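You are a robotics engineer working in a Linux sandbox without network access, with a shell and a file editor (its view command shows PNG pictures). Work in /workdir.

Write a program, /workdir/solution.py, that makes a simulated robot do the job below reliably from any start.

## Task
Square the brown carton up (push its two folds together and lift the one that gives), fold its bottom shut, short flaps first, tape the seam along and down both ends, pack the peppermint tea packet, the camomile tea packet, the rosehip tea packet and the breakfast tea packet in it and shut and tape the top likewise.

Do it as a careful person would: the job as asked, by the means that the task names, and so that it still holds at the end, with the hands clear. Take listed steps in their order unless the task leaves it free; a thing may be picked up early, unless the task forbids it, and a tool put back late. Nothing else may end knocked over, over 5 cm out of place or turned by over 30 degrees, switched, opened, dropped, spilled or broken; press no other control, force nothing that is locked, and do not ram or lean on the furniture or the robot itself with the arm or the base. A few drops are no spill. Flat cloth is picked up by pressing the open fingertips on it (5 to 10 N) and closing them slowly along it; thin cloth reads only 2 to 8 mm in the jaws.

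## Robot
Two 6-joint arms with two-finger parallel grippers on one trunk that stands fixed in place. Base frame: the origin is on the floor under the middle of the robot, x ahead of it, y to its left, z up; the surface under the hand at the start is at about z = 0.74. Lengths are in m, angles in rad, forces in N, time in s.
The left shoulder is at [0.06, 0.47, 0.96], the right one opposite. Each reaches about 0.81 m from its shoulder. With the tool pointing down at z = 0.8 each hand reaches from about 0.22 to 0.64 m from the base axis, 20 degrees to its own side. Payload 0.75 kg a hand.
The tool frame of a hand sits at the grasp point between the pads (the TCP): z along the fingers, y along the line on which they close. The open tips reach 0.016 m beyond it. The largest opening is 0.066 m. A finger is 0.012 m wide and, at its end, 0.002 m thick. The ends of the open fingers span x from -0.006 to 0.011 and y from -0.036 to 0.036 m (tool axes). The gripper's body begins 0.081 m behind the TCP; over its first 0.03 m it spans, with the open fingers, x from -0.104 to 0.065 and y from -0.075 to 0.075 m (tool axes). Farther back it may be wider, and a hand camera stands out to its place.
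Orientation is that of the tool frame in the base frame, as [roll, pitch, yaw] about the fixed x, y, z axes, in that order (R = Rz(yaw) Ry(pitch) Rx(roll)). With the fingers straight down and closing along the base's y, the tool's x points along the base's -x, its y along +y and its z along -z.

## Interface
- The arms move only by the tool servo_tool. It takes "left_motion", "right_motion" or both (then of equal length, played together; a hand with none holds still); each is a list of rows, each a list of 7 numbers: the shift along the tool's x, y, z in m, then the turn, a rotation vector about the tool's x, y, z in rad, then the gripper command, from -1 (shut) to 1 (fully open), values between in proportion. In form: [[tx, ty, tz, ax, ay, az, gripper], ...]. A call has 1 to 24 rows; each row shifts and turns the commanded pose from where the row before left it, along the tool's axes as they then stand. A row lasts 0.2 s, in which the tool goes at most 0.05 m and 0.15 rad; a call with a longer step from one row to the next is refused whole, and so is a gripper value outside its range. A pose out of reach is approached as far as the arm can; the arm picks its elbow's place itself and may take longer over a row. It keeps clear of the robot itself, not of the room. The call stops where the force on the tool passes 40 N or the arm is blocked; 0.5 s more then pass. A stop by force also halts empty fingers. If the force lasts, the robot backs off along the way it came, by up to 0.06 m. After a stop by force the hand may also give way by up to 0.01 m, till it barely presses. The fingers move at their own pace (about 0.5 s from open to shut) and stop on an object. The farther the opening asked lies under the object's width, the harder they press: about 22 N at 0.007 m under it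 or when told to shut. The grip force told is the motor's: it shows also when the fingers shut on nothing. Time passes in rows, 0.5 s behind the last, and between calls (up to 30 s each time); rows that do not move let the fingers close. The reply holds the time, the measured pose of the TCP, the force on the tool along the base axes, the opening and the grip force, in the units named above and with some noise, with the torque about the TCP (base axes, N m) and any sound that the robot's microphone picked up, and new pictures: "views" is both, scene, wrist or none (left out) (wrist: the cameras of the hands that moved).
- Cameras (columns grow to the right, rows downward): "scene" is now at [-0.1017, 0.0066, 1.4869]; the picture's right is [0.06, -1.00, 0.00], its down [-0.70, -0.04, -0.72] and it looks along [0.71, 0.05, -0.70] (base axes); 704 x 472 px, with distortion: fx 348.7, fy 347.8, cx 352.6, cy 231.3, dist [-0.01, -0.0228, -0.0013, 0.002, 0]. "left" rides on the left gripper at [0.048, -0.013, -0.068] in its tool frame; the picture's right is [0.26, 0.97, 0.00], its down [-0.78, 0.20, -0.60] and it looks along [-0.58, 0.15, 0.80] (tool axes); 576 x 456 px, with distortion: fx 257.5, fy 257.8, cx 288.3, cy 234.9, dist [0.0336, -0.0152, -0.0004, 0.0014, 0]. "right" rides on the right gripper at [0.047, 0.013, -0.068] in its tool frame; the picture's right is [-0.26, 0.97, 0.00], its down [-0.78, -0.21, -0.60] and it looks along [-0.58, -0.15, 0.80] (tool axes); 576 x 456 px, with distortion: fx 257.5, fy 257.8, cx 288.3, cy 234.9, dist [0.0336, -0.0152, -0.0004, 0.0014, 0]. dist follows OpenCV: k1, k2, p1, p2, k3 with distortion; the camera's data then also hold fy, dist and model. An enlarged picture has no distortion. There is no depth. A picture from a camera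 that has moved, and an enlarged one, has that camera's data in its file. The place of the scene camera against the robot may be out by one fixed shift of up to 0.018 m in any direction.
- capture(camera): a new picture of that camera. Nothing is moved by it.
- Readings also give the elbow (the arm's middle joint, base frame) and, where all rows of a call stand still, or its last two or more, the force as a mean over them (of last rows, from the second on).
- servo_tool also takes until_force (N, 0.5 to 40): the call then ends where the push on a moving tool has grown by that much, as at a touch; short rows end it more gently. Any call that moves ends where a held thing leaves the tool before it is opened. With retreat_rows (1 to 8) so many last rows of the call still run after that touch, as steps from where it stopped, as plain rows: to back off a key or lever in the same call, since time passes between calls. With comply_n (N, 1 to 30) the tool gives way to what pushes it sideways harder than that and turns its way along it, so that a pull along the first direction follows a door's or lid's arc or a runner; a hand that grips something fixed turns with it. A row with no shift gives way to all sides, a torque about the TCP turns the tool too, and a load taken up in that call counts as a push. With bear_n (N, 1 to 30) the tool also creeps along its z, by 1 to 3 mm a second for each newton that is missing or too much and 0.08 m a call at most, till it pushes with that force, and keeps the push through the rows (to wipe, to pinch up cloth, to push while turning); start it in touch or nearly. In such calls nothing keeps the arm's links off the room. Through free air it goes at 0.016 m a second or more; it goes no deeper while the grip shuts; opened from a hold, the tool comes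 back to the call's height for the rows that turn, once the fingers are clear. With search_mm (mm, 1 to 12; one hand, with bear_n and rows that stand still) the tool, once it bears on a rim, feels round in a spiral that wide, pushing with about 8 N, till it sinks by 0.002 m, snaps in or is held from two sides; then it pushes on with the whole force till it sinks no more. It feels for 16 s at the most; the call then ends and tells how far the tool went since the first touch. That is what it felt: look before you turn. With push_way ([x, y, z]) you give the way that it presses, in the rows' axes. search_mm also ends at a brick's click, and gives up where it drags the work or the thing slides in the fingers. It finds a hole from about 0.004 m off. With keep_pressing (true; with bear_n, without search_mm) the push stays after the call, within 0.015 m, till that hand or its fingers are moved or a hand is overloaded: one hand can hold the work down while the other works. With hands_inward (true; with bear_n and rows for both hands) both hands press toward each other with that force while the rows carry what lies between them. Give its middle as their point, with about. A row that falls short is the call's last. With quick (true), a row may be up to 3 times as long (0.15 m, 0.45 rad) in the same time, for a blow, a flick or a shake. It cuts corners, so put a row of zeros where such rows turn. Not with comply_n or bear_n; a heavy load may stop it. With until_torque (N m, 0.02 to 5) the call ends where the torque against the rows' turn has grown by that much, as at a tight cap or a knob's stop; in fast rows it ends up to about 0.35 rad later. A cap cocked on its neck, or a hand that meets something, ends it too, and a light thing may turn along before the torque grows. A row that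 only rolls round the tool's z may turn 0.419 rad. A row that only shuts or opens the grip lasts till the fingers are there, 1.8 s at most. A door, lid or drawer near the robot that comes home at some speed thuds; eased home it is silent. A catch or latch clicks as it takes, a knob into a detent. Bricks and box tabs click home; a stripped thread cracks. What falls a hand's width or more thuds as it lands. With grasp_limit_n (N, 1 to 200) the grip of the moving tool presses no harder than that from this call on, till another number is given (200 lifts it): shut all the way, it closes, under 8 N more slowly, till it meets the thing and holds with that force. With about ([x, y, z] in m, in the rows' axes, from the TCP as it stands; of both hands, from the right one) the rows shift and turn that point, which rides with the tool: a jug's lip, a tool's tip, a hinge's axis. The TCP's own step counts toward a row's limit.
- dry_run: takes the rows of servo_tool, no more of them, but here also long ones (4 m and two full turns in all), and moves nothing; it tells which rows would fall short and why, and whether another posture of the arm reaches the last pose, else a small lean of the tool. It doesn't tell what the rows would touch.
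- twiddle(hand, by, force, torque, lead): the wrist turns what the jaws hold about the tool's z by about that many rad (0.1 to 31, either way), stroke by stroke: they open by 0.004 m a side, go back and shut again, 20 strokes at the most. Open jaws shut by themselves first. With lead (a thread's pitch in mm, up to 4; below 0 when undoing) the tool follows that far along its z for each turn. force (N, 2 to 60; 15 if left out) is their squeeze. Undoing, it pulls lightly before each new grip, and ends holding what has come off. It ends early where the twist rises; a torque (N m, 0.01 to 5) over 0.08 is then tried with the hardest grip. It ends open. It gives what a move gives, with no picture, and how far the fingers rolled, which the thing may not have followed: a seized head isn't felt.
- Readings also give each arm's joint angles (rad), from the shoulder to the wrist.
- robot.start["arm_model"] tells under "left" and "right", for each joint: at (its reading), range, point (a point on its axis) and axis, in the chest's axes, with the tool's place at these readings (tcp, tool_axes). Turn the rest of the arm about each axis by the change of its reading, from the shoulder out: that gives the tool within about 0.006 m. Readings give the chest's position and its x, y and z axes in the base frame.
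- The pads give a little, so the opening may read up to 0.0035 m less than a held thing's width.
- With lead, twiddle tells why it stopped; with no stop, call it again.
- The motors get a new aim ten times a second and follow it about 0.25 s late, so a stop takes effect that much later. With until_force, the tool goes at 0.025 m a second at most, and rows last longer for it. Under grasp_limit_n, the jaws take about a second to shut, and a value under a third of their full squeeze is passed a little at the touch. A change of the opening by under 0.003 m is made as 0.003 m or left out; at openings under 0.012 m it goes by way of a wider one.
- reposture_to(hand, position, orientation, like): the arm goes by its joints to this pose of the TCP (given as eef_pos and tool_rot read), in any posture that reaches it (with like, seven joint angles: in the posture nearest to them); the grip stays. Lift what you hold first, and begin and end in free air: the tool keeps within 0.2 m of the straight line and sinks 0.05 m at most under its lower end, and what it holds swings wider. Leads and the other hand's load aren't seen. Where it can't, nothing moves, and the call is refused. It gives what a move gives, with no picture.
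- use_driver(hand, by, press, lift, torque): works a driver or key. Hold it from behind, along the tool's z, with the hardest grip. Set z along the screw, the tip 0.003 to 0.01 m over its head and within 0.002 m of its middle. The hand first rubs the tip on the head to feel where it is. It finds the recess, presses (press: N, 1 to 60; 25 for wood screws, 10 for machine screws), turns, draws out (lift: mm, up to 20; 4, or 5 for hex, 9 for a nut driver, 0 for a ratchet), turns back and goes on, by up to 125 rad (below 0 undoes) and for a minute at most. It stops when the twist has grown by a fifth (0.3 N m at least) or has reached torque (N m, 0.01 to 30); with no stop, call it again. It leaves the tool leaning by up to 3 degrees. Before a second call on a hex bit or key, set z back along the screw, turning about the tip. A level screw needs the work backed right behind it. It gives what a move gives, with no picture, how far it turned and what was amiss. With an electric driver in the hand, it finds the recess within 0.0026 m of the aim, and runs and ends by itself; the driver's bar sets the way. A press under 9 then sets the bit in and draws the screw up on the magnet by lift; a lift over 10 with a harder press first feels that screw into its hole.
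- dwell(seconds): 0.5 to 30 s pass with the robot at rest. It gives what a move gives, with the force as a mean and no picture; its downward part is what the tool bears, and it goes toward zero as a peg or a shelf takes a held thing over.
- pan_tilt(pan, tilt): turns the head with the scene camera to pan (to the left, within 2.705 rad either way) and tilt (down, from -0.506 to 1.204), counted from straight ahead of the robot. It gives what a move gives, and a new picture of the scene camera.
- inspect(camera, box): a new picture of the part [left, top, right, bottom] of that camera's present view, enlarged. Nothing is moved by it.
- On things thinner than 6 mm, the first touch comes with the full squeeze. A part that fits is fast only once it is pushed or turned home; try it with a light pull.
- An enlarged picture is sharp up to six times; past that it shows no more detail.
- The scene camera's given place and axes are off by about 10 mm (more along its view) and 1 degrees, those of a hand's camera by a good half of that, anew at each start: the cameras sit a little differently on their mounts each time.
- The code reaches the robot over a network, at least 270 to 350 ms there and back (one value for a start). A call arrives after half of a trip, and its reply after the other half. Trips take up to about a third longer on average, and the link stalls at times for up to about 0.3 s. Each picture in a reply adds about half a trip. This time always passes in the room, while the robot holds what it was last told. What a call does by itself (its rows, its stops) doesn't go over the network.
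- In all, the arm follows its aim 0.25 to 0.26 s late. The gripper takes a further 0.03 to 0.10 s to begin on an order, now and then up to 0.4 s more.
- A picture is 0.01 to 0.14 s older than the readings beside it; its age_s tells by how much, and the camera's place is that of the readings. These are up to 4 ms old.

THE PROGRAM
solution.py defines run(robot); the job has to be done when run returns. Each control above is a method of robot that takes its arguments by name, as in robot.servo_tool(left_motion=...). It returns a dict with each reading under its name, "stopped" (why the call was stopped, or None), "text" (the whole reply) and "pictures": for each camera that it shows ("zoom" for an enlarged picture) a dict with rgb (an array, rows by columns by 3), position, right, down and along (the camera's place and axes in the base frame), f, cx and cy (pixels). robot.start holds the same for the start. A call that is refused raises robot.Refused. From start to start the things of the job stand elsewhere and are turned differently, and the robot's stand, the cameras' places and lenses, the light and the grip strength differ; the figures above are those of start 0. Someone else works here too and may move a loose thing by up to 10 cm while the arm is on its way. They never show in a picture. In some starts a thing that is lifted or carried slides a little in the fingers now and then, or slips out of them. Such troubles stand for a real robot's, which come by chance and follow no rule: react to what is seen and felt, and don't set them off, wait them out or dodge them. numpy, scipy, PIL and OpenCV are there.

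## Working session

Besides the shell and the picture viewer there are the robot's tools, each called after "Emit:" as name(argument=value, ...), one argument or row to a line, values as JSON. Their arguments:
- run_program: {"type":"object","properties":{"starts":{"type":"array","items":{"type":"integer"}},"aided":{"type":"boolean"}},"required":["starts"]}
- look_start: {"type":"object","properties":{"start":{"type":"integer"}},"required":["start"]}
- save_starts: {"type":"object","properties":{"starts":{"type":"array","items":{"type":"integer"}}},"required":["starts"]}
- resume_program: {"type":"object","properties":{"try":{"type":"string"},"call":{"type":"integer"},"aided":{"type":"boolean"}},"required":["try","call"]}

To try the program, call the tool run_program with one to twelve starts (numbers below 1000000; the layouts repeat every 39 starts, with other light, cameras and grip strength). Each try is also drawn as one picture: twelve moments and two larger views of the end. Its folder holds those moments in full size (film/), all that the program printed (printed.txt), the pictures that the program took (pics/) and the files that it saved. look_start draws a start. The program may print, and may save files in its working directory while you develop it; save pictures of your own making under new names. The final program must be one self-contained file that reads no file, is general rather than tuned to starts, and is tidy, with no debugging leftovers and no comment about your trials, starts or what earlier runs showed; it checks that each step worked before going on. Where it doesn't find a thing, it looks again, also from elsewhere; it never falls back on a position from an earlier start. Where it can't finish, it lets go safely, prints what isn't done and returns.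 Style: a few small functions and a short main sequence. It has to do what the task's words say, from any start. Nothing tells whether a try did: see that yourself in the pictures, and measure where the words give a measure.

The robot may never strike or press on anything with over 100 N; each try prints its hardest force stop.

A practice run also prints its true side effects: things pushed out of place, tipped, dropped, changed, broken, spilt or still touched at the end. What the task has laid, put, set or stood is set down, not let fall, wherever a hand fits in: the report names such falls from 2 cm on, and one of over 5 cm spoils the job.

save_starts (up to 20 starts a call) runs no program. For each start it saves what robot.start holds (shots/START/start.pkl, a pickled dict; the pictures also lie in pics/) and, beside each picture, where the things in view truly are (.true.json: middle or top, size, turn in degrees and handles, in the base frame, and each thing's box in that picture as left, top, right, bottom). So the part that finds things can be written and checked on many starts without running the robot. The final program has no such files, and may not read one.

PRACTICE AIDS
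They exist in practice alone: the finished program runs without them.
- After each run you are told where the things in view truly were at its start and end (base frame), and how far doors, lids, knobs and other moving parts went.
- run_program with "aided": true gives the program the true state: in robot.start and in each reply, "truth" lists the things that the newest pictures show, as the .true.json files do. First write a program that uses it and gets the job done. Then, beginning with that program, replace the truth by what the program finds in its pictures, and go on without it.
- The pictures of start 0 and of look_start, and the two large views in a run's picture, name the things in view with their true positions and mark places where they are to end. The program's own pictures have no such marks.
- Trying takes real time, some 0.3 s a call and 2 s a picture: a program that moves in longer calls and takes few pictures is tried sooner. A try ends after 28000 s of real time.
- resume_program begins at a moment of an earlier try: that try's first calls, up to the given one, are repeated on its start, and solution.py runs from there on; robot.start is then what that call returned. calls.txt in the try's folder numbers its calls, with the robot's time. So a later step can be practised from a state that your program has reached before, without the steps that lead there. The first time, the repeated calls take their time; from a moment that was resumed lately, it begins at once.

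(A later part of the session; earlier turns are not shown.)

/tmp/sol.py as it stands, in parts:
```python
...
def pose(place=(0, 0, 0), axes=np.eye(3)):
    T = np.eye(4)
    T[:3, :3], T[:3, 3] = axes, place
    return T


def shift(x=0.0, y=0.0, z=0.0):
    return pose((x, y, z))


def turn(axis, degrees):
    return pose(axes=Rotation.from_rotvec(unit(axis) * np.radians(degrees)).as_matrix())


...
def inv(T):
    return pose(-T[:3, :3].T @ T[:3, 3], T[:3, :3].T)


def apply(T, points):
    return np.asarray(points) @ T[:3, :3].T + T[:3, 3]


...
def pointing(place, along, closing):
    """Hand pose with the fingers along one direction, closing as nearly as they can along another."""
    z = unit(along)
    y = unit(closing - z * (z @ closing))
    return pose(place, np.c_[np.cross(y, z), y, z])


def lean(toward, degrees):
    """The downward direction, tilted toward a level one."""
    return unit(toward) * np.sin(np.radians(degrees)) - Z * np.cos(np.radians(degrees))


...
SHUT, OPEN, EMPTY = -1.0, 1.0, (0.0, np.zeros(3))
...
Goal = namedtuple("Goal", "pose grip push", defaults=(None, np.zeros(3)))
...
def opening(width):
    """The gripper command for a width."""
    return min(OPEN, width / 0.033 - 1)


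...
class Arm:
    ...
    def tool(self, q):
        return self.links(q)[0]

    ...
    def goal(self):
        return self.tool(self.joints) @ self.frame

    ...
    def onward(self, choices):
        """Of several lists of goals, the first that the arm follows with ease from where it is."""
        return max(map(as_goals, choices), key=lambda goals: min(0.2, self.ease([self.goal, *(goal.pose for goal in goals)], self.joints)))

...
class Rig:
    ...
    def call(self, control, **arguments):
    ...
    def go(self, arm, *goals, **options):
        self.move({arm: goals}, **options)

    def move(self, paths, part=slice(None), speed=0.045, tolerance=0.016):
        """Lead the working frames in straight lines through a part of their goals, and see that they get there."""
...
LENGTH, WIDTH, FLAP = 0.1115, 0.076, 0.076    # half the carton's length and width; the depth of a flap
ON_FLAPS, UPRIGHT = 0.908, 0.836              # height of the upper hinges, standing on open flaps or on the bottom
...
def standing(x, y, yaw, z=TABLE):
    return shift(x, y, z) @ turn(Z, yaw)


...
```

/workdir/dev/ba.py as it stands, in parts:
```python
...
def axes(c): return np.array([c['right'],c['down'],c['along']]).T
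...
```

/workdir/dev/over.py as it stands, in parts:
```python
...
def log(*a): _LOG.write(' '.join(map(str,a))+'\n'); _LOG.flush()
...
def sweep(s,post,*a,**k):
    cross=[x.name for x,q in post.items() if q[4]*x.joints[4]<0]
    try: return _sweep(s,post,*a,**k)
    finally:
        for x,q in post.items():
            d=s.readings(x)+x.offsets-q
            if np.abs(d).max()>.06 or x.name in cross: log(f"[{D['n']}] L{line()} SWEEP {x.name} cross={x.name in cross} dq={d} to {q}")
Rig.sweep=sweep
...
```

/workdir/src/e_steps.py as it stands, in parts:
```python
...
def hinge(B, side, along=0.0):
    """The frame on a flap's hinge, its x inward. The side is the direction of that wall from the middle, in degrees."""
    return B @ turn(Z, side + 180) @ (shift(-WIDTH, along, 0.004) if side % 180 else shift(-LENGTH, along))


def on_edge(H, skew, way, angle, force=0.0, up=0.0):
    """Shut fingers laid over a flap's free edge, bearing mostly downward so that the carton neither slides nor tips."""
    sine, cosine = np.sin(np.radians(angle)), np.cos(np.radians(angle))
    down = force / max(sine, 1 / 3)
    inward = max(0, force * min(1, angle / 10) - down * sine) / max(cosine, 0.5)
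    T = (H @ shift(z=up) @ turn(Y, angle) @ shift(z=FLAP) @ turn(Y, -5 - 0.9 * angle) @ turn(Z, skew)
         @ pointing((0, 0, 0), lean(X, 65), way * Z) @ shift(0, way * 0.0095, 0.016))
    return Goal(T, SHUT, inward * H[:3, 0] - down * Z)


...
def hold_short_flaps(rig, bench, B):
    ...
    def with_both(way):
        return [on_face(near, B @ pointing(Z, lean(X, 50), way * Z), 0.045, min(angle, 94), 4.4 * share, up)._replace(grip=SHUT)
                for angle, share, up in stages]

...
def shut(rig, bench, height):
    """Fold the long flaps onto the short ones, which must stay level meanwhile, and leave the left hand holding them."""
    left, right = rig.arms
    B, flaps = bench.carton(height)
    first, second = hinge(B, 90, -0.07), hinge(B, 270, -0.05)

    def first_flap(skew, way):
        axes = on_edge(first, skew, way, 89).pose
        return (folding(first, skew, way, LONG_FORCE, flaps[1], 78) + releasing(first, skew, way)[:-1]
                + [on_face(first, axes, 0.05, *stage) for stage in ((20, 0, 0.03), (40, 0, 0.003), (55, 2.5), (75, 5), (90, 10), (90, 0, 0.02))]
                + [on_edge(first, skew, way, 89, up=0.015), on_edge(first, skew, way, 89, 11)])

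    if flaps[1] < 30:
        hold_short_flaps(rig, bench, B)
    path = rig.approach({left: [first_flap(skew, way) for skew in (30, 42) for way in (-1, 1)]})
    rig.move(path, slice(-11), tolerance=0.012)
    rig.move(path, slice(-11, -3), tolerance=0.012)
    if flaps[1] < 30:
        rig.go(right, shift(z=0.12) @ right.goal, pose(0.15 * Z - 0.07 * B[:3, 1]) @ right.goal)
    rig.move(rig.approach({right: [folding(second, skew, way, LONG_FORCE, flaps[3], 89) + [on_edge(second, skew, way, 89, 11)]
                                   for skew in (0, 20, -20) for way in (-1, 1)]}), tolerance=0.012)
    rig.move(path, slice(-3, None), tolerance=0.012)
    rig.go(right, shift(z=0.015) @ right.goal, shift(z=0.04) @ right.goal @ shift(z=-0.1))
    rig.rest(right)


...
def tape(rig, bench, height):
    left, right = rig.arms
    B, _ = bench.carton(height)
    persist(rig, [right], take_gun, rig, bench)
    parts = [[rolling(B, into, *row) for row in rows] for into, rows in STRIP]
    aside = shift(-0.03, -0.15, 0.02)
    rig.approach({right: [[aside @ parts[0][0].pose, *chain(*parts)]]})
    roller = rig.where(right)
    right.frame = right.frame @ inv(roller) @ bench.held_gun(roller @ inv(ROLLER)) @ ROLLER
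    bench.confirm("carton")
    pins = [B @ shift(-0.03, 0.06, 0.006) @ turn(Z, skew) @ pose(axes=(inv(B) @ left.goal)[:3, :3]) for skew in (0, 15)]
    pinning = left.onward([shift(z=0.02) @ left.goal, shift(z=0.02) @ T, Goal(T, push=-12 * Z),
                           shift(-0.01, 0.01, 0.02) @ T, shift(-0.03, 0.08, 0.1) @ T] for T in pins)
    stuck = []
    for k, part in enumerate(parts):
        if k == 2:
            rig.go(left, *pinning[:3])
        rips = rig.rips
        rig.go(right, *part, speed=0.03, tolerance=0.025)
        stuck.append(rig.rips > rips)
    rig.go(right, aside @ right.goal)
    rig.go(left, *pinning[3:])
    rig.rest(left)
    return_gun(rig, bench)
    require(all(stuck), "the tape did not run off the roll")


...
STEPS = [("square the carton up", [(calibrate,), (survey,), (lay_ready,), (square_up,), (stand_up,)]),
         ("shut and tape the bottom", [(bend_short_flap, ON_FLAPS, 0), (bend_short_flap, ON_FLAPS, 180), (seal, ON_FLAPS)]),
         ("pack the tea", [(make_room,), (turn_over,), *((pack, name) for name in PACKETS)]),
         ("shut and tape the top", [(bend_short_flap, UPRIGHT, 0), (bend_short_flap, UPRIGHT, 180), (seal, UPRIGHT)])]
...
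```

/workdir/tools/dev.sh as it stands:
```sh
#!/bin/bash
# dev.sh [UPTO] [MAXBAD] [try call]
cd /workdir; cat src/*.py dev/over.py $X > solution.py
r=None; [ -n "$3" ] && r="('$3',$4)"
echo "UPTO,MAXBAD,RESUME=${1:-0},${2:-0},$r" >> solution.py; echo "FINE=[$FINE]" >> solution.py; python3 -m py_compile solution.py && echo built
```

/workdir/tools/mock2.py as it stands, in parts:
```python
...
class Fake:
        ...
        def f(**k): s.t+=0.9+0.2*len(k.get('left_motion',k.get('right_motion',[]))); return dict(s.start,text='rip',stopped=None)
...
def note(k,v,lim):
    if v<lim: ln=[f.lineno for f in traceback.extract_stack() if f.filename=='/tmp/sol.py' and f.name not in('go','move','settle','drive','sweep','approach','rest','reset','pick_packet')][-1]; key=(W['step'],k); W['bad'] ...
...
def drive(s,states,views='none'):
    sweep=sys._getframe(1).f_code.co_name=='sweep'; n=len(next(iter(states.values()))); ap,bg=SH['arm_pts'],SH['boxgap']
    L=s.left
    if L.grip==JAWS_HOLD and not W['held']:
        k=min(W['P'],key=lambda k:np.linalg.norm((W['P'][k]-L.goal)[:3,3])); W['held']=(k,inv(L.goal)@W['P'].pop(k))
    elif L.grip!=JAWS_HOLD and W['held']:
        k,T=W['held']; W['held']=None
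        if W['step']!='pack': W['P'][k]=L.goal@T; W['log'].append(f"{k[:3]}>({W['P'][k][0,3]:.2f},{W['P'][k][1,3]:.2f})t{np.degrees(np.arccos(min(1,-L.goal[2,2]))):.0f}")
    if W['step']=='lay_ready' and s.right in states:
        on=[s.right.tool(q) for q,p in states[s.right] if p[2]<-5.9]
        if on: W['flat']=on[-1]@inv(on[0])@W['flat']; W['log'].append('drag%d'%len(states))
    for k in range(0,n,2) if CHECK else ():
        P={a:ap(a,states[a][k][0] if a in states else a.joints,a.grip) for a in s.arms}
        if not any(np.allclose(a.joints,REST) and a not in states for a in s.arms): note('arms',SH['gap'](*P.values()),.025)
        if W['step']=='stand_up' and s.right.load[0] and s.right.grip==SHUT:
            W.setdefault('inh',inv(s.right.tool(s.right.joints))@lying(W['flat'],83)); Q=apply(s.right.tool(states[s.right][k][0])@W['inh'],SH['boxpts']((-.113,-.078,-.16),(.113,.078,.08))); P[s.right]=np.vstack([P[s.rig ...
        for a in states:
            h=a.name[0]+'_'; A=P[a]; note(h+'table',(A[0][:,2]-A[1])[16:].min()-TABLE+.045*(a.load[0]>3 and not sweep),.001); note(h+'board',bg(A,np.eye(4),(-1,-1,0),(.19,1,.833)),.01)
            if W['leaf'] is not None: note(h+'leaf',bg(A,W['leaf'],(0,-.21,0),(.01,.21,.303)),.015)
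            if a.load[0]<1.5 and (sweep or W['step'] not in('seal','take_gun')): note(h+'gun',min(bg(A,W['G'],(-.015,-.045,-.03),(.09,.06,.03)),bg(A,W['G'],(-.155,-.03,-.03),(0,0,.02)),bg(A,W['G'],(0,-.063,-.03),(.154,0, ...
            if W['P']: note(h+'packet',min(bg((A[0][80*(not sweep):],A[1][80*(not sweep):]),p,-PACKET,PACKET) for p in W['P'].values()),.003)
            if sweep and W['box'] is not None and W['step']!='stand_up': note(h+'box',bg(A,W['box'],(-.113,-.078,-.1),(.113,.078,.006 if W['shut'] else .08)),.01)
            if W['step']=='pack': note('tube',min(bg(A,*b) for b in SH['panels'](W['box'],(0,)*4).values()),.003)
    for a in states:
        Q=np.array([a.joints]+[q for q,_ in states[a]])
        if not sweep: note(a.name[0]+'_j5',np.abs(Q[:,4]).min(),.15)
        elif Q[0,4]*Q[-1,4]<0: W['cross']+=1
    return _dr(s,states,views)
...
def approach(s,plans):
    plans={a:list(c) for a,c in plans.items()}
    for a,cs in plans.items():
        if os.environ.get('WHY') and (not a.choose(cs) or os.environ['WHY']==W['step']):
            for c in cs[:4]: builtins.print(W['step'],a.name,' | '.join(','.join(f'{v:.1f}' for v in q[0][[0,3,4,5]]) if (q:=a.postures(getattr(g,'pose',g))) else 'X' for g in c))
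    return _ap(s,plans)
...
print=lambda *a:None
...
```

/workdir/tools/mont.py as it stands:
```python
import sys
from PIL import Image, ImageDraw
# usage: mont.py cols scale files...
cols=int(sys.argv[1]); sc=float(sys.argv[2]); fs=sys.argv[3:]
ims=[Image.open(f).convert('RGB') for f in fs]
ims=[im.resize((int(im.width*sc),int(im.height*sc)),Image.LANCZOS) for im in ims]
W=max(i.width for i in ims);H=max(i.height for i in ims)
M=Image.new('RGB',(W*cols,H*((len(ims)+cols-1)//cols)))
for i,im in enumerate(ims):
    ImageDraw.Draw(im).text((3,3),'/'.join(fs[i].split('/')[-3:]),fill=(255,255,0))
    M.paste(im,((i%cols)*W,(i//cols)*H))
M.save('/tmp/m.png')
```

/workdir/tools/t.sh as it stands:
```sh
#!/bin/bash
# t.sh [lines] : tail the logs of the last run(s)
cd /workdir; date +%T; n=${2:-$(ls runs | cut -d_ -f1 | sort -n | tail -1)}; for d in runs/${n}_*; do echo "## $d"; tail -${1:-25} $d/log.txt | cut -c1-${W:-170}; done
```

```bash
cd /workdir && sed -n 1072p /tmp/sol.py && python3 - <<'EOF'
s=open('tools/mock2.py').read()
s=s.replace("note('arms',SH['gap'](*P.values()),.025)\n","""
            g=SH['gap'](*P.values()); note('arms',g,.025)
            if g<.025 and os.environ.get('ARMS'):
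                (p,r),(q,t)=P.values(); d=np.linalg.norm(p[:,None]-q,axis=2)-r[:,None]-t; i,j=np.unravel_index(d.argmin(),d.shape); TL,TR=[a.tool(states[a][k][0] if a in states else a.joints) for a in s.arms]
                builtins.print([f.lineno for f in traceback.extract_stack() if f.filename=='/tmp/sol.py'][2:4],round(g*1000),'L',(apply(inv(TL),p[i])*1000).round(),'R',(apply(inv(TR),q[j])*1000).round(),'box',(apply(inv(W['box']),p[i])*1000).round() if W['box'] is not None else '')
""")
open('tools/mock2.py','w').write(s)
EOF
ARMS=1 WHY=seal python3 tools/mock2.py 0 | cut -c1-250
```

```text
    rig.move(path, slice(-11, -3), tolerance=0.012)
seal right 0.7,0.0,1.7,-0.3 | 0.7,0.0,1.6,-0.3 | 0.7,0.0,1.4,-0.2 | 0.8,0.0,1.4,-0.2 | 0.8,0.0,1.3,-0.2 | 0.8,0.0,1.3,-0.2 | 0.8,0.0,1.2,-0.2
seal right 0.7,0.0,1.7,2.9 | 0.7,0.0,1.6,2.9 | 0.7,0.0,1.4,2.9 | 0.8,0.0,1.4,2.9 | 0.8,0.0,1.3,3.0 | 0.8,0.0,1.3,3.0 | 0.8,0.0,1.2,3.0
seal left 1.3,-0.8,0.8,-0.5 | 1.3,-0.9,0.7,-0.3 | 1.3,-0.9,0.7,-0.3 | 1.3,-0.9,0.6,-0.2 | 1.3,-1.0,0.6,-0.2 | 1.3,-1.0,0.6,-0.2 | 1.3,-1.0,0.6,-0.2
seal left 1.3,-0.8,0.8,2.7 | 1.3,-0.9,0.7,2.8 | 1.3,-0.9,0.7,2.9 | 1.3,-0.9,0.6,2.9 | 1.3,-1.0,0.6,2.9 | 1.3,-1.0,0.6,3.0 | 1.3,-1.0,0.6,3.0
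[1069, 1050] 24 L [-20.  75. -72.] R [-20.  75. -97.] box [-87. -20. 123.]
[1069, 1050] 21 L [-20.  75. -72.] R [-20.  75. -97.] box [-86. -20. 115.]
[1069, 1052] 19 L [-20.  75. -72.] R [-20.  75. -97.] box [-86. -20. 114.]
[1069, 1052] 16 L [-20.  75. -72.] R [-20.  75. -97.] box [-86. -20. 114.]
[1069, 1053] 21 L [-12.  12.  -6.] R [-17.  56. -28.] box [-75. -12.  31.]
[1069, 1053] 22 L [-16.  19. -21.] R [-20.  75. -72.] box [-96. -16.  71.]
seal left 0.7,1.3,0.9,-0.0 | 0.7,1.5,0.9,-0.2 | 0.7,1.5,0.9,-0.3 | 0.8,1.5,0.8,-0.3 | 0.8,1.5,0.8,-0.2 | 0.8,1.5,0.7,-0.2 | 0.9,1.5,0.7,-0.2 | 0.9,1.5,0.6,-0.3 | 0.9,1.5,0.6,-0.3 | 0.9,1.5,0.7,-0.3 | 0.9,1.4,0.7,-0.2 | 0.8,1.4,0.8,-0.1 | 0.8,1.3,0.8,
seal left 0.7,-1.8,-0.9,-0.0 | 0.7,1.5,0.9,2.9 | 0.7,1.5,0.9,2.9 | 0.8,1.5,0.8,2.9 | 0.8,1.5,0.8,2.9 | 0.8,1.5,0.7,2.9 | 0.9,1.5,0.7,2.9 | 0.9,1.5,0.6,2.9 | 0.9,1.5,0.6,2.8 | 0.9,1.5,0.7,2.9 | 0.9,1.4,0.7,2.9 | 0.8,-1.8,-0.8,-0.1 | 0.8,1.3,0.8,3.0 | 
seal left 0.8,1.4,0.6,0.0 | 0.8,1.6,0.6,-0.3 | 0.8,1.7,0.6,-0.3 | 0.8,1.6,0.6,-0.3 | 0.9,1.6,0.5,-0.3 | 0.9,1.6,0.5,-0.3 | 1.0,1.7,0.4,-0.3 | 1.0,1.7,0.4,-0.4 | 1.0,1.7,0.4,-0.4 | 1.0,1.7,0.4,-0.4 | 0.9,1.6,0.5,-0.3 | 0.9,1.5,0.5,-0.1 | 0.8,1.4,0.5,-
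seal left 0.8,-1.8,-0.6,0.0 | 0.8,1.6,0.6,2.9 | 0.8,1.7,0.6,2.8 | 0.8,1.6,0.6,2.8 | 0.9,1.6,0.5,2.8 | 0.9,1.6,0.5,2.8 | 1.0,1.7,0.4,2.8 | 1.0,1.7,0.4,2.7 | 1.0,1.7,0.4,2.7 | 1.0,1.7,0.4,2.8 | 0.9,1.6,0.5,2.9 | 0.9,-1.7,-0.5,-0.1 | 0.8,1.4,0.5,3.0 | 0
[1071, 314] 12 L [ 6. -2. 16.] R [-25.  59. -50.] box [-66.   0.  58.]
[1071, 314] 7 L [ 2. -2. 16.] R [-24.  59. -43.] box [-62.  -7.  44.]
[1071, 314] 7 L [-2. -2. 16.] R [-17.  56. -28.] box [-59. -12.  31.]
[1072, 314] 8 L [-2. -2. 16.] R [-17.  56. -28.] box [-59. -11.  30.]
[1072, 314] 6 L [ 2. -2. 16.] R [-24.  59. -43.] box [-62.  -8.  45.]
[1072, 314] 13 L [ 6. -2. 16.] R [-25.  59. -50.] box [-66.   0.  60.]
[1072, 314] 20 L [ 6.  2. 16.] R [-25.  59. -50.] box [-66.   7.  64.]
seal right 0.5,1.7,0.5,2.8 | 0.5,2.1,0.5,2.4 | 0.5,2.2,0.6,2.3 | 0.5,2.2,0.5,2.3 | 0.5,2.2,0.5,2.3 | 0.5,2.2,0.5,2.3 | 0.6,2.2,0.4,2.3 | 0.6,2.3,0.4,2.2 | 0.6,2.3,0.4,2.2 | 0.6,2.3,0.4,2.2
seal right 0.5,1.7,0.5,-0.3 | 0.5,2.1,0.5,-0.8 | 0.5,2.2,0.6,-0.8 | 0.5,2.2,0.5,-0.8 | 0.5,2.2,0.5,-0.8 | 0.5,2.2,0.5,-0.8 | 0.6,2.2,0.4,-0.9 | 0.6,2.3,0.4,-0.9 | 0.6,2.3,0.4,-1.0 | 0.6,2.3,0.4,-1.0
seal right 0.3,1.5,0.9,2.8 | 0.3,1.6,0.9,2.5 | 0.3,1.6,0.9,2.5 | 0.3,1.6,0.9,2.5 | 0.4,1.6,0.9,2.5 | 0.4,1.6,0.8,2.6 | 0.4,1.6,0.8,2.6 | 0.4,1.6,0.8,2.6 | 0.4,1.7,0.7,2.5 | 0.4,1.7,0.7,2.5
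seal right 0.3,1.5,0.9,-0.3 | 0.3,1.6,0.9,-0.6 | 0.3,1.6,0.9,-0.7 | 0.3,1.6,0.9,-0.6 | 0.4,1.6,0.9,-0.6 | 0.4,1.6,0.8,-0.6 | 0.4,1.6,0.8,-0.6 | 0.4,1.6,0.8,-0.6 | 0.4,1.7,0.7,-0.6 | 0.4,1.7,0.7,-0.6
seal right -0.0,0.6,1.5,-0.8 | 0.3,0.5,1.3,-0.5 | 0.3,0.6,0.9,-0.8 | 0.4,0.5,0.9,-0.7 | 0.4,0.6,0.9,-0.7 | 0.4,0.5,1.0,-0.7 | 0.4,0.5,1.1,-0.6 | 0.4,0.5,1.1,-0.6 | 0.4,0.4,1.1,-0.5 | 0.5,0.3,0.9,-0.6 | 0.5,0.3,0.9,-0.6 | 0.8,0.0,0.8,-0.3 | 1.4,-0.8,1
[1156, 304] 20 L [ 2. -2. 16.] R [112.  46. 157.] box [-31.  58.   8.]
[1156, 304] 14 L [ 6. -2. 16.] R [117.  42. 163.] box [-35.  56.   8.]
[1156, 304] 13 L [ 6. -2. 16.] R [120.  34. 166.] box [-35.  56.   8.]
[1156, 304] 14 L [ 6. -2. 16.] R [120.  34. 166.] box [-35.  56.   8.]
[1156, 304] 17 L [ 8. -5.  9.] R [117.  26. 163.] box [-39.  59.  14.]
[1156, 304] 24 L [10. -9.  1.] R [117.  26. 163.] box [-43.  62.  20.]
seal right -0.3,2.5,0.5,0.4 | -0.3,2.6,0.4,0.2
seal right -0.4,2.6,0.8,0.2 | -0.3,2.6,0.4,0.2
seal right -0.4,2.7,1.1,0.1 | -0.3,2.6,0.4,0.2
seal right -0.3,1.9,0.2,1.0 | -0.3,2.6,0.4,0.2
seal right 0.7,0.0,1.5,-0.3 | 0.7,0.0,1.3,-0.3 | 0.7,0.0,1.2,-0.2 | 0.8,0.0,1.2,-0.2 | 0.8,0.0,1.1,-0.2 | 0.8,0.0,1.0,-0.2 | 0.8,0.0,1.0,-0.2
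seal right 0.7,0.0,1.5,2.9 | 0.7,0.0,1.3,2.9 | 0.7,0.0,1.2,2.9 | 0.8,0.0,1.2,2.9 | 0.8,0.0,1.1,3.0 | 0.8,0.0,1.0,3.0 | 0.8,0.0,1.0,3.0
seal left 1.3,-0.9,0.7,-0.3 | 1.3,-1.1,0.6,-0.1 | 1.3,-1.2,0.6,0.0 | 1.3,-1.2,0.6,0.0 | 1.3,-1.2,0.5,0.1 | 1.3,-1.2,0.5,0.1 | 1.3,-1.3,0.5,0.1
seal left 1.3,-0.9,0.7,2.9 | 1.3,2.1,-0.6,-0.1 | 1.3,2.0,-0.6,0.0 | 1.3,2.0,-0.6,0.0 | 1.3,1.9,-0.5,0.1 | 1.3,1.9,-0.5,0.1 | 1.3,1.9,-0.5,0.1
[1069, 1050] 24 L [-20.  75. -72.] R [-20.  75. -97.] box [-87. -20. 123.]
[1069, 1050] 21 L [-20.  75. -72.] R [-20.  75. -97.] box [-86. -20. 115.]
[1069, 1052] 19 L [-20.  75. -72.] R [-20.  75. -97.] box [-86. -20. 114.]
[1069, 1052] 16 L [-20.  75. -72.] R [-20.  75. -97.] box [-86. -20. 114.]
[1069, 1053] 21 L [-12.  12.  -6.] R [-17.  56. -28.] box [-75. -12.  31.]
[1069, 1053] 22 L [-16.  19. -21.] R [-20.  75. -72.] box [-96. -16.  71.]
seal left 0.7,1.5,0.9,-0.3 | 0.7,1.6,0.9,-0.5 | 0.7,1.7,0.9,-0.5 | 0.8,1.7,0.8,-0.5 | 0.8,1.7,0.8,-0.5 | 0.8,1.7,0.7,-0.5 | 0.9,1.7,0.7,-0.5 | 0.9,1.7,0.6,-0.6 | 0.9,1.7,0.6,-0.6 | 0.9,1.7,0.7,-0.5 | 0.9,1.7,0.7,-0.5 | 0.8,1.6,0.8,-0.4 | 0.8,1.5,0.7,
seal left 0.7,1.5,0.9,2.9 | 0.7,1.6,0.9,2.6 | 0.7,1.7,0.9,2.6 | 0.8,1.7,0.8,2.6 | 0.8,1.7,0.8,2.6 | 0.8,1.7,0.7,2.6 | 0.9,1.7,0.7,2.6 | 0.9,1.7,0.6,2.6 | 0.9,1.7,0.6,2.6 | 0.9,1.7,0.7,2.6 | 0.9,1.7,0.7,2.6 | 0.8,1.6,0.8,2.7 | 0.8,1.5,0.7,2.7 | 0.8,1.
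seal left 0.8,1.7,0.6,-0.3 | 0.8,1.9,0.7,-0.6 | 0.8,1.9,0.7,-0.6 | 0.8,1.9,0.6,-0.6 | 0.9,1.9,0.6,-0.6 | 0.9,2.0,0.5,-0.7 | 1.0,2.0,0.5,-0.7 | 1.0,2.1,0.5,-0.8 | 1.0,2.1,0.5,-0.8 | 1.0,2.0,0.5,-0.7 | 0.9,2.0,0.5,-0.7 | 0.9,1.8,0.5,-0.5 | 0.8,1.8,0.5,
seal left 0.8,1.7,0.6,2.8 | 0.8,1.9,0.7,2.5 | 0.8,1.9,0.7,2.5 | 0.8,1.9,0.6,2.5 | 0.9,1.9,0.6,2.5 | 0.9,2.0,0.5,2.5 | 1.0,2.0,0.5,2.4 | 1.0,2.1,0.5,2.3 | 1.0,2.1,0.5,2.3 | 1.0,2.0,0.5,2.4 | 0.9,2.0,0.5,2.5 | 0.9,1.8,0.5,2.6 | 0.8,1.8,0.5,2.6 | 0.9,1.
[1071, 314] 12 L [ 6. -2. 16.] R [-25.  59. -50.] box [-66.   0.  58.]
[1071, 314] 7 L [ 2. -2. 16.] R [-24.  59. -43.] box [-62.  -7.  44.]
[1071, 314] 7 L [-2. -2. 16.] R [-17.  56. -28.] box [-59. -12.  31.]
[1072, 314] 8 L [-2. -2. 16.] R [-17.  56. -28.] box [-59. -11.  30.]
[1072, 314] 6 L [ 2. -2. 16.] R [-24.  59. -43.] box [-62.  -8.  45.]
[1072, 314] 13 L [ 6. -2. 16.] R [-25.  59. -50.] box [-66.   0.  60.]
[1072, 314] 20 L [ 6.  2. 16.] R [-25.  59. -50.] box [-66.   7.  64.]
seal right 0.5,2.2,0.6,2.3 | 0.5,2.4,0.7,2.0 | 0.5,2.4,0.8,1.9 | 0.5,2.5,0.7,1.9 | 0.5,2.5,0.7,1.9 | 0.5,2.5,0.7,1.9 | 0.6,2.5,0.6,1.9 | 0.6,2.5,0.6,1.9 | 0.6,2.6,0.6,1.9 | 0.6,2.6,0.6,1.9
seal right 0.5,2.2,0.6,-0.9 | 0.5,2.4,0.7,-1.2 | 0.5,2.4,0.8,-1.2 | 0.5,2.5,0.7,-1.2 | 0.5,2.5,0.7,-1.2 | 0.5,2.5,0.7,-1.2 | 0.6,2.5,0.6,-1.2 | 0.6,2.5,0.6,-1.2 | 0.6,2.6,0.6,-1.3 | 0.6,2.6,0.6,-1.30 t=739 pics=69 x=8 cpu=8 ros>(0.46,0.33)t0 pep>(0.2
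   seal:arms=6@1072 turn_ov:r_board=-2@1191

seal right 0.3,1.7,0.9,2.5 | 0.3,1.8,1.0,2.2 | 0.3,1.8,1.0,2.2 | 0.3,1.8,0.9,2.2 | 0.4,1.8,0.9,2.2 | 0.4,1.8,0.9,2.2 | 0.4,1.8,0.8,2.3 | 0.4,1.9,0.8,2.3 | 0.4,1.9,0.8,2.2 | 0.4,1.9,0.8,2.2
seal right 0.3,1.7,0.9,-0.7 | 0.3,1.8,1.0,-0.9 | 0.3,1.8,1.0,-1.0 | 0.3,1.8,0.9,-1.0 | 0.4,1.8,0.9,-0.9 | 0.4,1.8,0.9,-0.9 | 0.4,1.8,0.8,-0.9 | 0.4,1.9,0.8,-0.9 | 0.4,1.9,0.8,-0.9 | 0.4,1.9,0.8,-0.9
seal right -0.0,0.7,1.3,-1.0 | 0.3,0.5,1.1,-0.7 | 0.3,0.7,0.8,-0.9 | 0.4,0.7,0.7,-0.9 | 0.4,0.7,0.7,-0.9 | 0.4,0.6,0.8,-0.8 | 0.4,0.6,0.9,-0.7 | 0.4,0.5,0.8,-0.7 | 0.4,0.4,0.9,-0.6 | 0.5,0.4,0.7,-0.7 | 0.5,0.4,0.7,-0.7 | 0.8,0.0,0.5,-0.3 | 1.4,-0.9,0
[1156, 304] 20 L [ 2. -2. 16.] R [112.  46. 157.] box [-31.  58.   8.]
[1156, 304] 14 L [ 6. -2. 16.] R [117.  42. 163.] box [-35.  56.   8.]
[1156, 304] 13 L [ 6. -2. 16.] R [120.  34. 166.] box [-35.  56.   8.]
[1156, 304] 14 L [ 6. -2. 16.] R [120.  34. 166.] box [-35.  56.   8.]
[1156, 304] 17 L [ 8. -5.  9.] R [117.  26. 163.] box [-39.  59.  14.]
[1156, 304] 24 L [10. -9.  1.] R [117.  26. 163.] box [-43.  62.  20.]
seal right -0.3,2.5,0.5,0.4 | -0.3,2.6,0.4,0.2
seal right -0.4,2.6,0.8,0.2 | -0.3,2.6,0.4,0.2
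seal right -0.4,2.7,1.1,0.1 | -0.3,2.6,0.4,0.2
seal right -0.3,1.9,0.2,1.0 | -0.3,2.6,0.4,0.2
```

```bash
cd /workdir && sed -i 's/hinge(B, 90, -0.07)/hinge(B, 90, -0.085)/; s/pointing(Z, lean(X, 50), way \* Z), 0.045/pointing(Z, lean(X, 55), way * Z), 0.045/' src/e_steps.py && tools/dev.sh 0 0 054_start0 122
```

```text
built
```

Emit:
resume_program(
  try="054_start0",
  call=122,
  aided=true,
)

```text
start 0: the program ran to its end; ended at 516 s after 66 calls; force stops 0; side effects: tea carton front bottom is still touched; picture: runs/056_start0/film.png
truly, at the start (base frame, m): brown carton middle [0.467, -0.092, 0.742], turned -96.0 degrees; peppermint tea packet middle [0.298, 0.058, 0.759], turned 175.0 degrees; brown carton inside top [0.425, -0.088, 0.818], turned -96.0 degrees; camomile tea packet middle [0.345, 0.256, 0.759], turned -179.0 degrees; rosehip tea packet middle [0.473, 0.135, 0.759], turned 41.0 degrees; breakfast tea packet middle [0.472, 0.24, 0.759], turned -158.0 degrees; brown carton left bottom flap middle [0.388, -0.049, 0.748], turned to 0.0 degrees (shut 90.0, open 0.0); brown carton front bottom flap middle [0.381, -0.083, 0.742], turned to 0.0 degrees (shut 90.0, open 0.0); brown carton left wall middle [0.47, -0.057, 0.748], turned to 2.0 degrees (shut 90.0, open 0.0); brown carton back bottom flap middle [0.365, -0.232, 0.751], turned to 0.0 degrees (shut 90.0, open 0.0); brown carton left top flap middle [0.552, -0.066, 0.748], turned to 0.0 degrees (shut 90.0, open 0.0); brown carton back wall middle [0.451, -0.241, 0.751], turned to 178.0 degrees (shut 90.0, open 0.0); brown carton front top flap middle [0.552, -0.101, 0.742], turned to 0.0 degrees (shut 90.0, open 0.0)
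truly, at the end (base frame, m): brown carton middle [0.319, 0.6, 1.036], turned -176.0 degrees; peppermint tea packet middle [0.363, 0.358, 0.759], turned -135.0 degrees; brown carton inside top [0.303, 0.526, 0.992], turned -176.0 degrees; camomile tea packet middle [0.345, 0.256, 0.759], turned -179.0 degrees; rosehip tea packet middle [0.453, 0.326, 0.759], turned 45.0 degrees; breakfast tea packet middle [0.488, 0.255, 0.759], turned -135.0 degrees; brown carton front bottom flap middle [0.318, 0.54, 1.026], turned to 89.8 degrees (shut 90.0, open 0.0); brown carton right bottom flap middle [0.234, 0.519, 1.026], turned to 89.7 degrees (shut 90.0, open 0.0); brown carton right wall middle [0.189, 0.556, 1.025], turned to 87.7 degrees (shut 90.0, open 0.0); brown carton back bottom flap middle [0.285, 0.501, 0.967], turned to 89.6 degrees (shut 90.0, open 0.0); brown carton front top flap middle [0.296, 0.675, 0.999], turned to -0.1 degrees (shut 90.0, open 0.0); brown carton back wall middle [0.259, 0.524, 0.916], turned to 92.3 degrees (shut 90.0, open 0.0); red tape gun middle [0.497, -0.514, 0.769], turned 2.0 degrees
truly, parts that move: brown carton left bottom flap turns from 90 (shut) to 0 (open) degrees: 0 at the start, 0 to 100.6 on the way, 89.7 at the end; brown carton front bottom flap turns from 90 (shut) to 0 (open) degrees: 0 at the start, -1.5 to 90.6 on the way, 89.8 at the end; brown carton left wall turns from 90 (shut) to 0 (open) degrees: 2 at the start, 2 to 87.7 on the way, 87.7 at the end; brown carton back bottom flap turns from 90 (shut) to 0 (open) degrees: 0 at the start, -1.5 to 90.3 on the way, 89.6 at the end; brown carton left top flap turns from 90 (shut) to 0 (open) degrees: 0 at the start, 0 to 0 on the way, -0 at the end; brown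 carton back wall turns from 90 (shut) to 0 (open) degrees: 178 at the start, 92.3 to 178 on the way, 92.3 at the end; brown carton front top flap turns from 90 (shut) to 0 (open) degrees: 0 at the start, -1.1 to 1.1 on the way, -0.1 at the end; brown carton right bottom flap turns from 90 (shut) to 0 (open) degrees: 37.3 at the start, 37.3 to 93 on the way, 89.7 at the end
```

```bash
cd /workdir && sed -i 's/ or x.name in cross: log/: log/' dev/over.py; tools/t.sh 120 | grep -v SWEEP
```

```text
05:21:17
## runs/056_start0
=== 8 seal (0.908,) call 122 t=325.7
[123] see carton  387,-119,-40 (40, 0, 40, 0)  box 431,-63,864,140.0,t90 bw93 lb36
[126] L1069/1050 r:373,-155,902 e=1,-2,1 w=66 F=1,-0,5 l:335,-76,909 e=-1,1,1 w=0 F=0,-2,7 | box 432,-64,864,140.0,t90 bw93 lb96 lw87 rb91 rw87
[127] L1069/1052 r:363,-147,898 e=-1,-0,0 w=66 F=2,1,4 | box 432,-64,864,140.0,t90 bw93 lb99 lw87 rb92 rw87
[128] L1069/1053 l:254,-8,1042 e=-0,1,-0 w=0 F=1,-7,-0 | box 432,-64,864,140.0,t90 bw93 lb99 lw87 rb93 rw87
[130] L1071 l:317,-80,929 e=-3,2,0 w=0 F=0,-1,6 | box 432,-64,864,140.0,t90 bw93 fb76 lb100 lw87 rb93 rw87
[132] L1072 l:342,-40,914 e=4,5,-1 w=0 F=2,0,10 | box 431,-64,864,140.0,t90 bw92 fb91 lb101 lw88 rb93 rw88
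[133] L1074 r:319,-199,1047 e=-1,1,-1 w=66 F=3,6,2 | box 430,-65,864,140.0,t90 bt2 bw92 fb90 lb90 lw88 rb90 rw88
[136] L1075 r:438,-138,914 e=1,-1,0 w=0 F=-3,-2,10 | box 430,-65,864,140.0,t90 bb88 bw92 fb90 lb90 lw88 rb90 rw88
[137] L1077 l:320,-80,913 e=1,3,-1 w=0 F=-2,4,14 | box 431,-65,864,140.0,t90 bb90 bw92 fb90 lb90 lw88 rb90 rw88
[138] L1078 r:380,-204,1005 e=-1,1,2 w=0 F=4,3,-0 | box 430,-65,864,140.0,t90 bb90 bt2 bw92 fb89 lb90 lw88 rb90 rw88
[141] see carton  384,-121,-40 (90, 90, 90, 90)  box 430,-65,864,140.0,t90 bb90 bt2 bw92 fb89 lb90 lw88 rb90 rw88
[142] see gun  498,-515,3   
[147] L1141/1119 r:463,-532,747 e=-2,1,0 w=22 F=-4,1,1 | box 430,-66,864,140.0,t90 bb90 bt2 bw92 fb89 lb90 rb90 rw88
[148] L1141/1122 r:464,-529,837 e=-1,4,0 w=22 F=5,-0,-9 
[151] held gun -2,-0,1 [ 0.   0.2 -0. ] ('true c', '-1,-3,7', 'h', '-0,-4,6')
   [153] >> ['heard: rip']
   [154] >> ['heard: rip']
[154] L1156 r:490,-189,939 e=-2,0,-3 w=22 F=-0,-0,-9 
   [155] >> ['heard: rip, rip, rip']
[155] L1156 r:412,-123,928 e=-5,4,1 w=22 F=6,3,5 | box 430,-66,864,140.0,t90 bb90 bt2 bw92 fb90 lb90 rb90 rw88
[156] L1154 l:398,-51,914 e=-1,4,-0 w=0 F=-0,2,13 | box 430,-66,864,140.0,t90 bb90 bw92 fb90 lb90 lw88 rb90 rw88
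   [157] >> ['heard: rip, rip, rip, rip']
[158] L1156 r:314,-44,942 e=-1,-1,3 w=22 F=-0,-8,-7 
   [159] >> ['heard: rip']
   [160] >> ['heard: snap']
[161] L1156 r:392,-107,984 e=-2,1,-0 w=22 F=-6,-5,-10 
[162] L1158 r:364,-256,1005 e=-0,2,0 w=22 F=5,3,1 
[163] L1159 l:369,25,1010 e=-0,0,-4 w=0 F=6,-5,-2 | box 403,13,961,140.0,t93 bb90 bw92 fb90 lb90 lw88 rb90 rw88
[167] L1161/1131 r:463,-532,758 e=1,1,5 w=22 F=-4,0,2 | box 318,601,1036,-176.0,t142 bb90 bw92 fb90 lb90 lw88 rb90 rw88
[169] L1161/1133 r:462,-532,748 e=-1,1,1 w=43 F=-2,0,3 | box 318,601,1036,-176.0,t143 bb90 bw92 fb90 lb90 lw88 rb90 rw88
[170] L1161/1134 r:461,-532,839 e=-1,2,2 w=43 F=5,-0,-4 
=== 9 make_room () call 172 t=489.8
[173] see packet ('peppermint tea',) 363,356,44  true 363,358,-135.0 
[174] see packet ('camomile tea',) 347,257,2  true 345,256,-179.0 
[175] see packet ('rosehip tea',) 455,325,45  true 453,326,45.0 
[176] see packet ('breakfast tea',) 489,253,43  true 488,255,-135.0 
=== 10 turn_over () call 176 t=489.8
TROUBLE at [1369, 1183, 1327, 717, 675]
Trouble('the carton is nowhere to be seen')
END 188
```

```bash
cd /workdir && ls runs/056_start0/pics | grep png | tail -22 | tr '\n' ' '; ls runs/056_start0/film; python3 - <<'EOF'
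import cv2
im=cv2.imread('runs/056_start0/film.png'); cv2.imwrite('/tmp/a.png',im[600:,640:])
EOF
python3 tools/mont.py 2 .9 /tmp/a.png runs/056_start0/fit151_ok.jpg $(ls runs/056_start0/pics/*_left.png | tail -1) $(ls runs/056_start0/pics/*_scene.png | tail -3 | head -1)
```

```text
158_zoom.png 160_zoom.png 179_zoom.png 180_zoom.png 183_zoom.png 190_zoom.png 191_zoom.png 215_zoom.png 216_zoom.png 217_zoom.png 218_zoom.png 219_zoom.png 220_scene.png 221_scene.png 222_scene.png 223_scene.png 225_left.png 228_right.png 230_zoom.png 00_324s.png
01_342s.png
02_361s.png
03_380s.png
04_400s.png
05_424s.png
06_475s.png
07_495s.png
08_497s.png
09_499s.png
10_501s.png
11_516s.png
```

View /tmp/m.png

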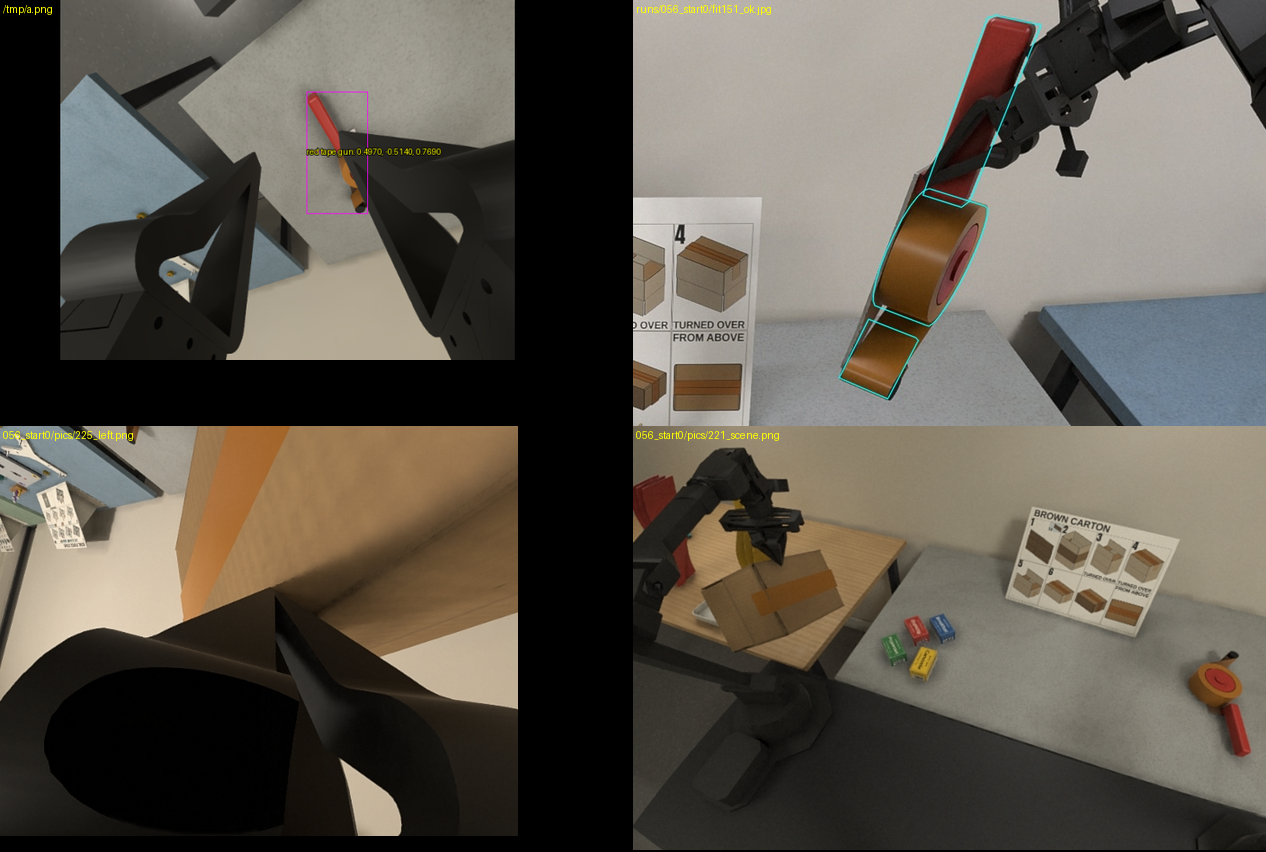

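```bash
cd /workdir && cat > /tmp/x.py <<'EOF'
def exper(rig,bench):
    L=rig.left; B=standing(.384,-.121,-40,ON_FLAPS); axes=on_edge(hinge(B,90),30,-1,89).pose
    T=pose(apply(B,(-.034,.063,.006)),axes[:3,:3])
    rig.move(rig.approach({L:[[shift(z=.1)@T,shift(z=.015)@T]]}))
    rig.go(L,Goal(shift(z=.015)@T,opening(.014))); log('opened'); rig.go(L,shift(z=.03)@T)
    if D['new']['brown carton']['centre'][2]>.87:
        rig.go(L,T); rig.go(L,T@shift(z=-.03),tolerance=1); rig.go(L,shift(z=.03)@T@shift(z=-.03),tolerance=1); raise Done
    for grip in (opening(.014),SHUT):
        for f in (8,12,16,22):
            log('press',grip,f); c=D['new']['brown carton']
            if c['centre'][2]>.87: break
            rig.go(L,Goal(shift(z=.02)@T,grip)); U=T@shift(y=-.007*(grip>-1)); rig.go(L,shift(z=.004)@U,Goal(U,push=-f*Z)); rig.call('dwell',seconds=3); rig.go(L,shift(z=.02)@T)
    raise Done
STEPS[2][1][0]=(exper,)
EOF
X=/tmp/x.py tools/dev.sh 0 0 056_start0 172
```

```text
built
```

Emit:
resume_program(
  try="056_start0",
  call=172,
  aided=true,
)

```text
start 0: the program ran to its end; ended at 506 s after 8 calls; force stops 0; side effects: tea carton front bottom is still touched; picture: runs/057_start0/film.png
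truly, at the start (base frame, m): brown carton middle [0.467, -0.092, 0.742], turned -96.0 degrees; peppermint tea packet middle [0.298, 0.058, 0.759], turned 175.0 degrees; brown carton inside top [0.425, -0.088, 0.818], turned -96.0 degrees; camomile tea packet middle [0.345, 0.256, 0.759], turned -179.0 degrees; rosehip tea packet middle [0.473, 0.135, 0.759], turned 41.0 degrees; breakfast tea packet middle [0.472, 0.24, 0.759], turned -158.0 degrees; brown carton left bottom flap middle [0.388, -0.049, 0.748], turned to 0.0 degrees (shut 90.0, open 0.0); brown carton front bottom flap middle [0.381, -0.083, 0.742], turned to 0.0 degrees (shut 90.0, open 0.0); brown carton left wall middle [0.47, -0.057, 0.748], turned to 2.0 degrees (shut 90.0, open 0.0); brown carton back bottom flap middle [0.365, -0.232, 0.751], turned to 0.0 degrees (shut 90.0, open 0.0); brown carton left top flap middle [0.552, -0.066, 0.748], turned to 0.0 degrees (shut 90.0, open 0.0); brown carton back wall middle [0.451, -0.241, 0.751], turned to 178.0 degrees (shut 90.0, open 0.0); brown carton front top flap middle [0.552, -0.101, 0.742], turned to 0.0 degrees (shut 90.0, open 0.0)
truly, at the end (base frame, m): peppermint tea packet middle [0.363, 0.358, 0.759], turned -135.0 degrees; brown carton inside top [0.385, -0.093, 0.933], turned 139.0 degrees; camomile tea packet middle [0.345, 0.256, 0.759], turned -179.0 degrees; rosehip tea packet middle [0.453, 0.326, 0.759], turned 45.0 degrees; breakfast tea packet middle [0.488, 0.255, 0.759], turned -135.0 degrees; brown carton front bottom flap middle [0.41, -0.064, 0.942], turned to 89.8 degrees (shut 90.0, open 0.0); brown carton right bottom flap middle [0.326, -0.044, 0.937], turned to 89.7 degrees (shut 90.0, open 0.0); brown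 carton back bottom flap middle [0.355, -0.119, 0.937], turned to 89.7 degrees (shut 90.0, open 0.0); brown carton right wall middle [0.299, -0.016, 0.893], turned to 87.7 degrees (shut 90.0, open 0.0); brown carton back wall middle [0.332, -0.145, 0.887], turned to 92.3 degrees (shut 90.0, open 0.0); brown carton right top flap middle [0.301, -0.011, 0.811], turned to 0.0 degrees (shut 90.0, open 0.0); brown carton back top flap middle [0.334, -0.14, 0.801], turned to 0.7 degrees (shut 90.0, open 0.0); red tape gun middle [0.497, -0.514, 0.769], turned 2.0 degrees; leaflet middle [0.78, -0.114, 0.873], turned -95.0 degrees
truly, parts that move: brown carton left bottom flap turns from 90 (shut) to 0 (open) degrees: 0 at the start, 0 to 100.6 on the way, 89.7 at the end; brown carton front bottom flap turns from 90 (shut) to 0 (open) degrees: 0 at the start, -1.5 to 90.6 on the way, 89.8 at the end; brown carton left wall turns from 90 (shut) to 0 (open) degrees: 2 at the start, 2 to 87.7 on the way, 87.7 at the end; brown carton back bottom flap turns from 90 (shut) to 0 (open) degrees: 0 at the start, -1.5 to 90.3 on the way, 89.7 at the end; brown carton left top flap turns from 90 (shut) to 0 (open) degrees: 0 at the start, 0 to 0 on the way, 0 at the end; brown carton back wall turns from 90 (shut) to 0 (open) degrees: 178 at the start, 92.3 to 178 on the way, 92.3 at the end; brown carton front top flap turns from 90 (shut) to 0 (open) degrees: 0 at the start, -1.1 to 1.1 on the way, 0.5 at the end; brown carton right bottom flap turns from 90 (shut) to 0 (open) degrees: 37.3 at the start, 37.3 to 93 on the way, 89.7 at the end
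```

```bash
cd /workdir && W=100 tools/t.sh 120 | grep -v SWEEP
```

```text
05:27:29
## runs/057_start0
=== 9 exper () call 172 t=489.8
[174] L l:395,-50,930 e=-3,1,1 w=0 F=0,-1,2 | box 430,-63,882,139.0,t94 bb90 bw92 fb90 lb90 lw88 rb9
[176] L l:396,-49,929 e=-2,1,-0 w=14 F=0,-0,1 | box 431,-59,874,139.0,t93 bb90 bw92 fb90 lb90 lw88 r
opened
[177] L l:396,-49,937 e=-3,2,-7 w=14 F=-0,-2,-4 | box 430,-58,882,139.0,t93 bb90 bw92 fb90 lb90 lw88
[178] L l:400,-49,920 e=2,2,6 w=14 F=1,-0,4 | box 433,-61,864,139.0,t90 bb90 bt2 bw92 fb90 lb90 lw88
[179] L l:401,-23,923 e=-2,2,-5 w=14 F=7,-6,-3 | box 435,-34,867,139.0,t91 bb90 bw92 fb90 lb90 lw88 
[180] L l:401,-23,950 e=-1,2,-8 w=14 F=0,-2,-3 | box 436,-32,894,139.0,t93 bb90 bw92 fb90 lb90 lw88 
END 180
```

```bash
cd /workdir && python3 - <<'EOF'
s=open('src/e_steps.py').read()
a=s.index("    pins = ["); b=s.index("    stuck = []")
s=s[:a]+'''    pins = [hinge(B, 90, -0.035) @ turn(Z, skew) @ laid_over(76, np.sign(left.goal[2, 1])) for skew in (30, 45)]
    pinning = left.onward([shift(z=0.02) @ left.goal, shift(z=0.02) @ T, Goal(T, push=-12 * Z),
                           shift(-0.01, 0.01, 0.02) @ T, shift(-0.04, 0.07, 0.1) @ T] for T in pins)
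'''+s[b:]
s=s.replace('''    T = (H @ shift(z=up) @ turn(Y, angle) @ shift(z=FLAP) @ turn(Y, -5 - 0.9 * angle) @ turn(Z, skew)
         @ pointing((0, 0, 0), lean(X, 65), way * Z) @ shift(0, way * 0.0095, 0.016))
''','''    T = H @ shift(FLAP * sine, 0, FLAP * cosine + up) @ turn(Z, skew) @ laid_over(70 - angle / 10, way)
''').replace('''def on_edge(''','''def laid_over(degrees, way):
    """Shut fingers, leaning toward x, that lie on the origin with their flat side: a fingertip pressed hard digs into card."""
    return pointing((0, 0, 0), lean(X, degrees), way * Z) @ shift(0, way * 0.0095, 0.016)


def on_edge(''')
open('src/e_steps.py','w').write(s)
EOF
tools/dev.sh 0 0 054_start0 122
```

```text
built
```

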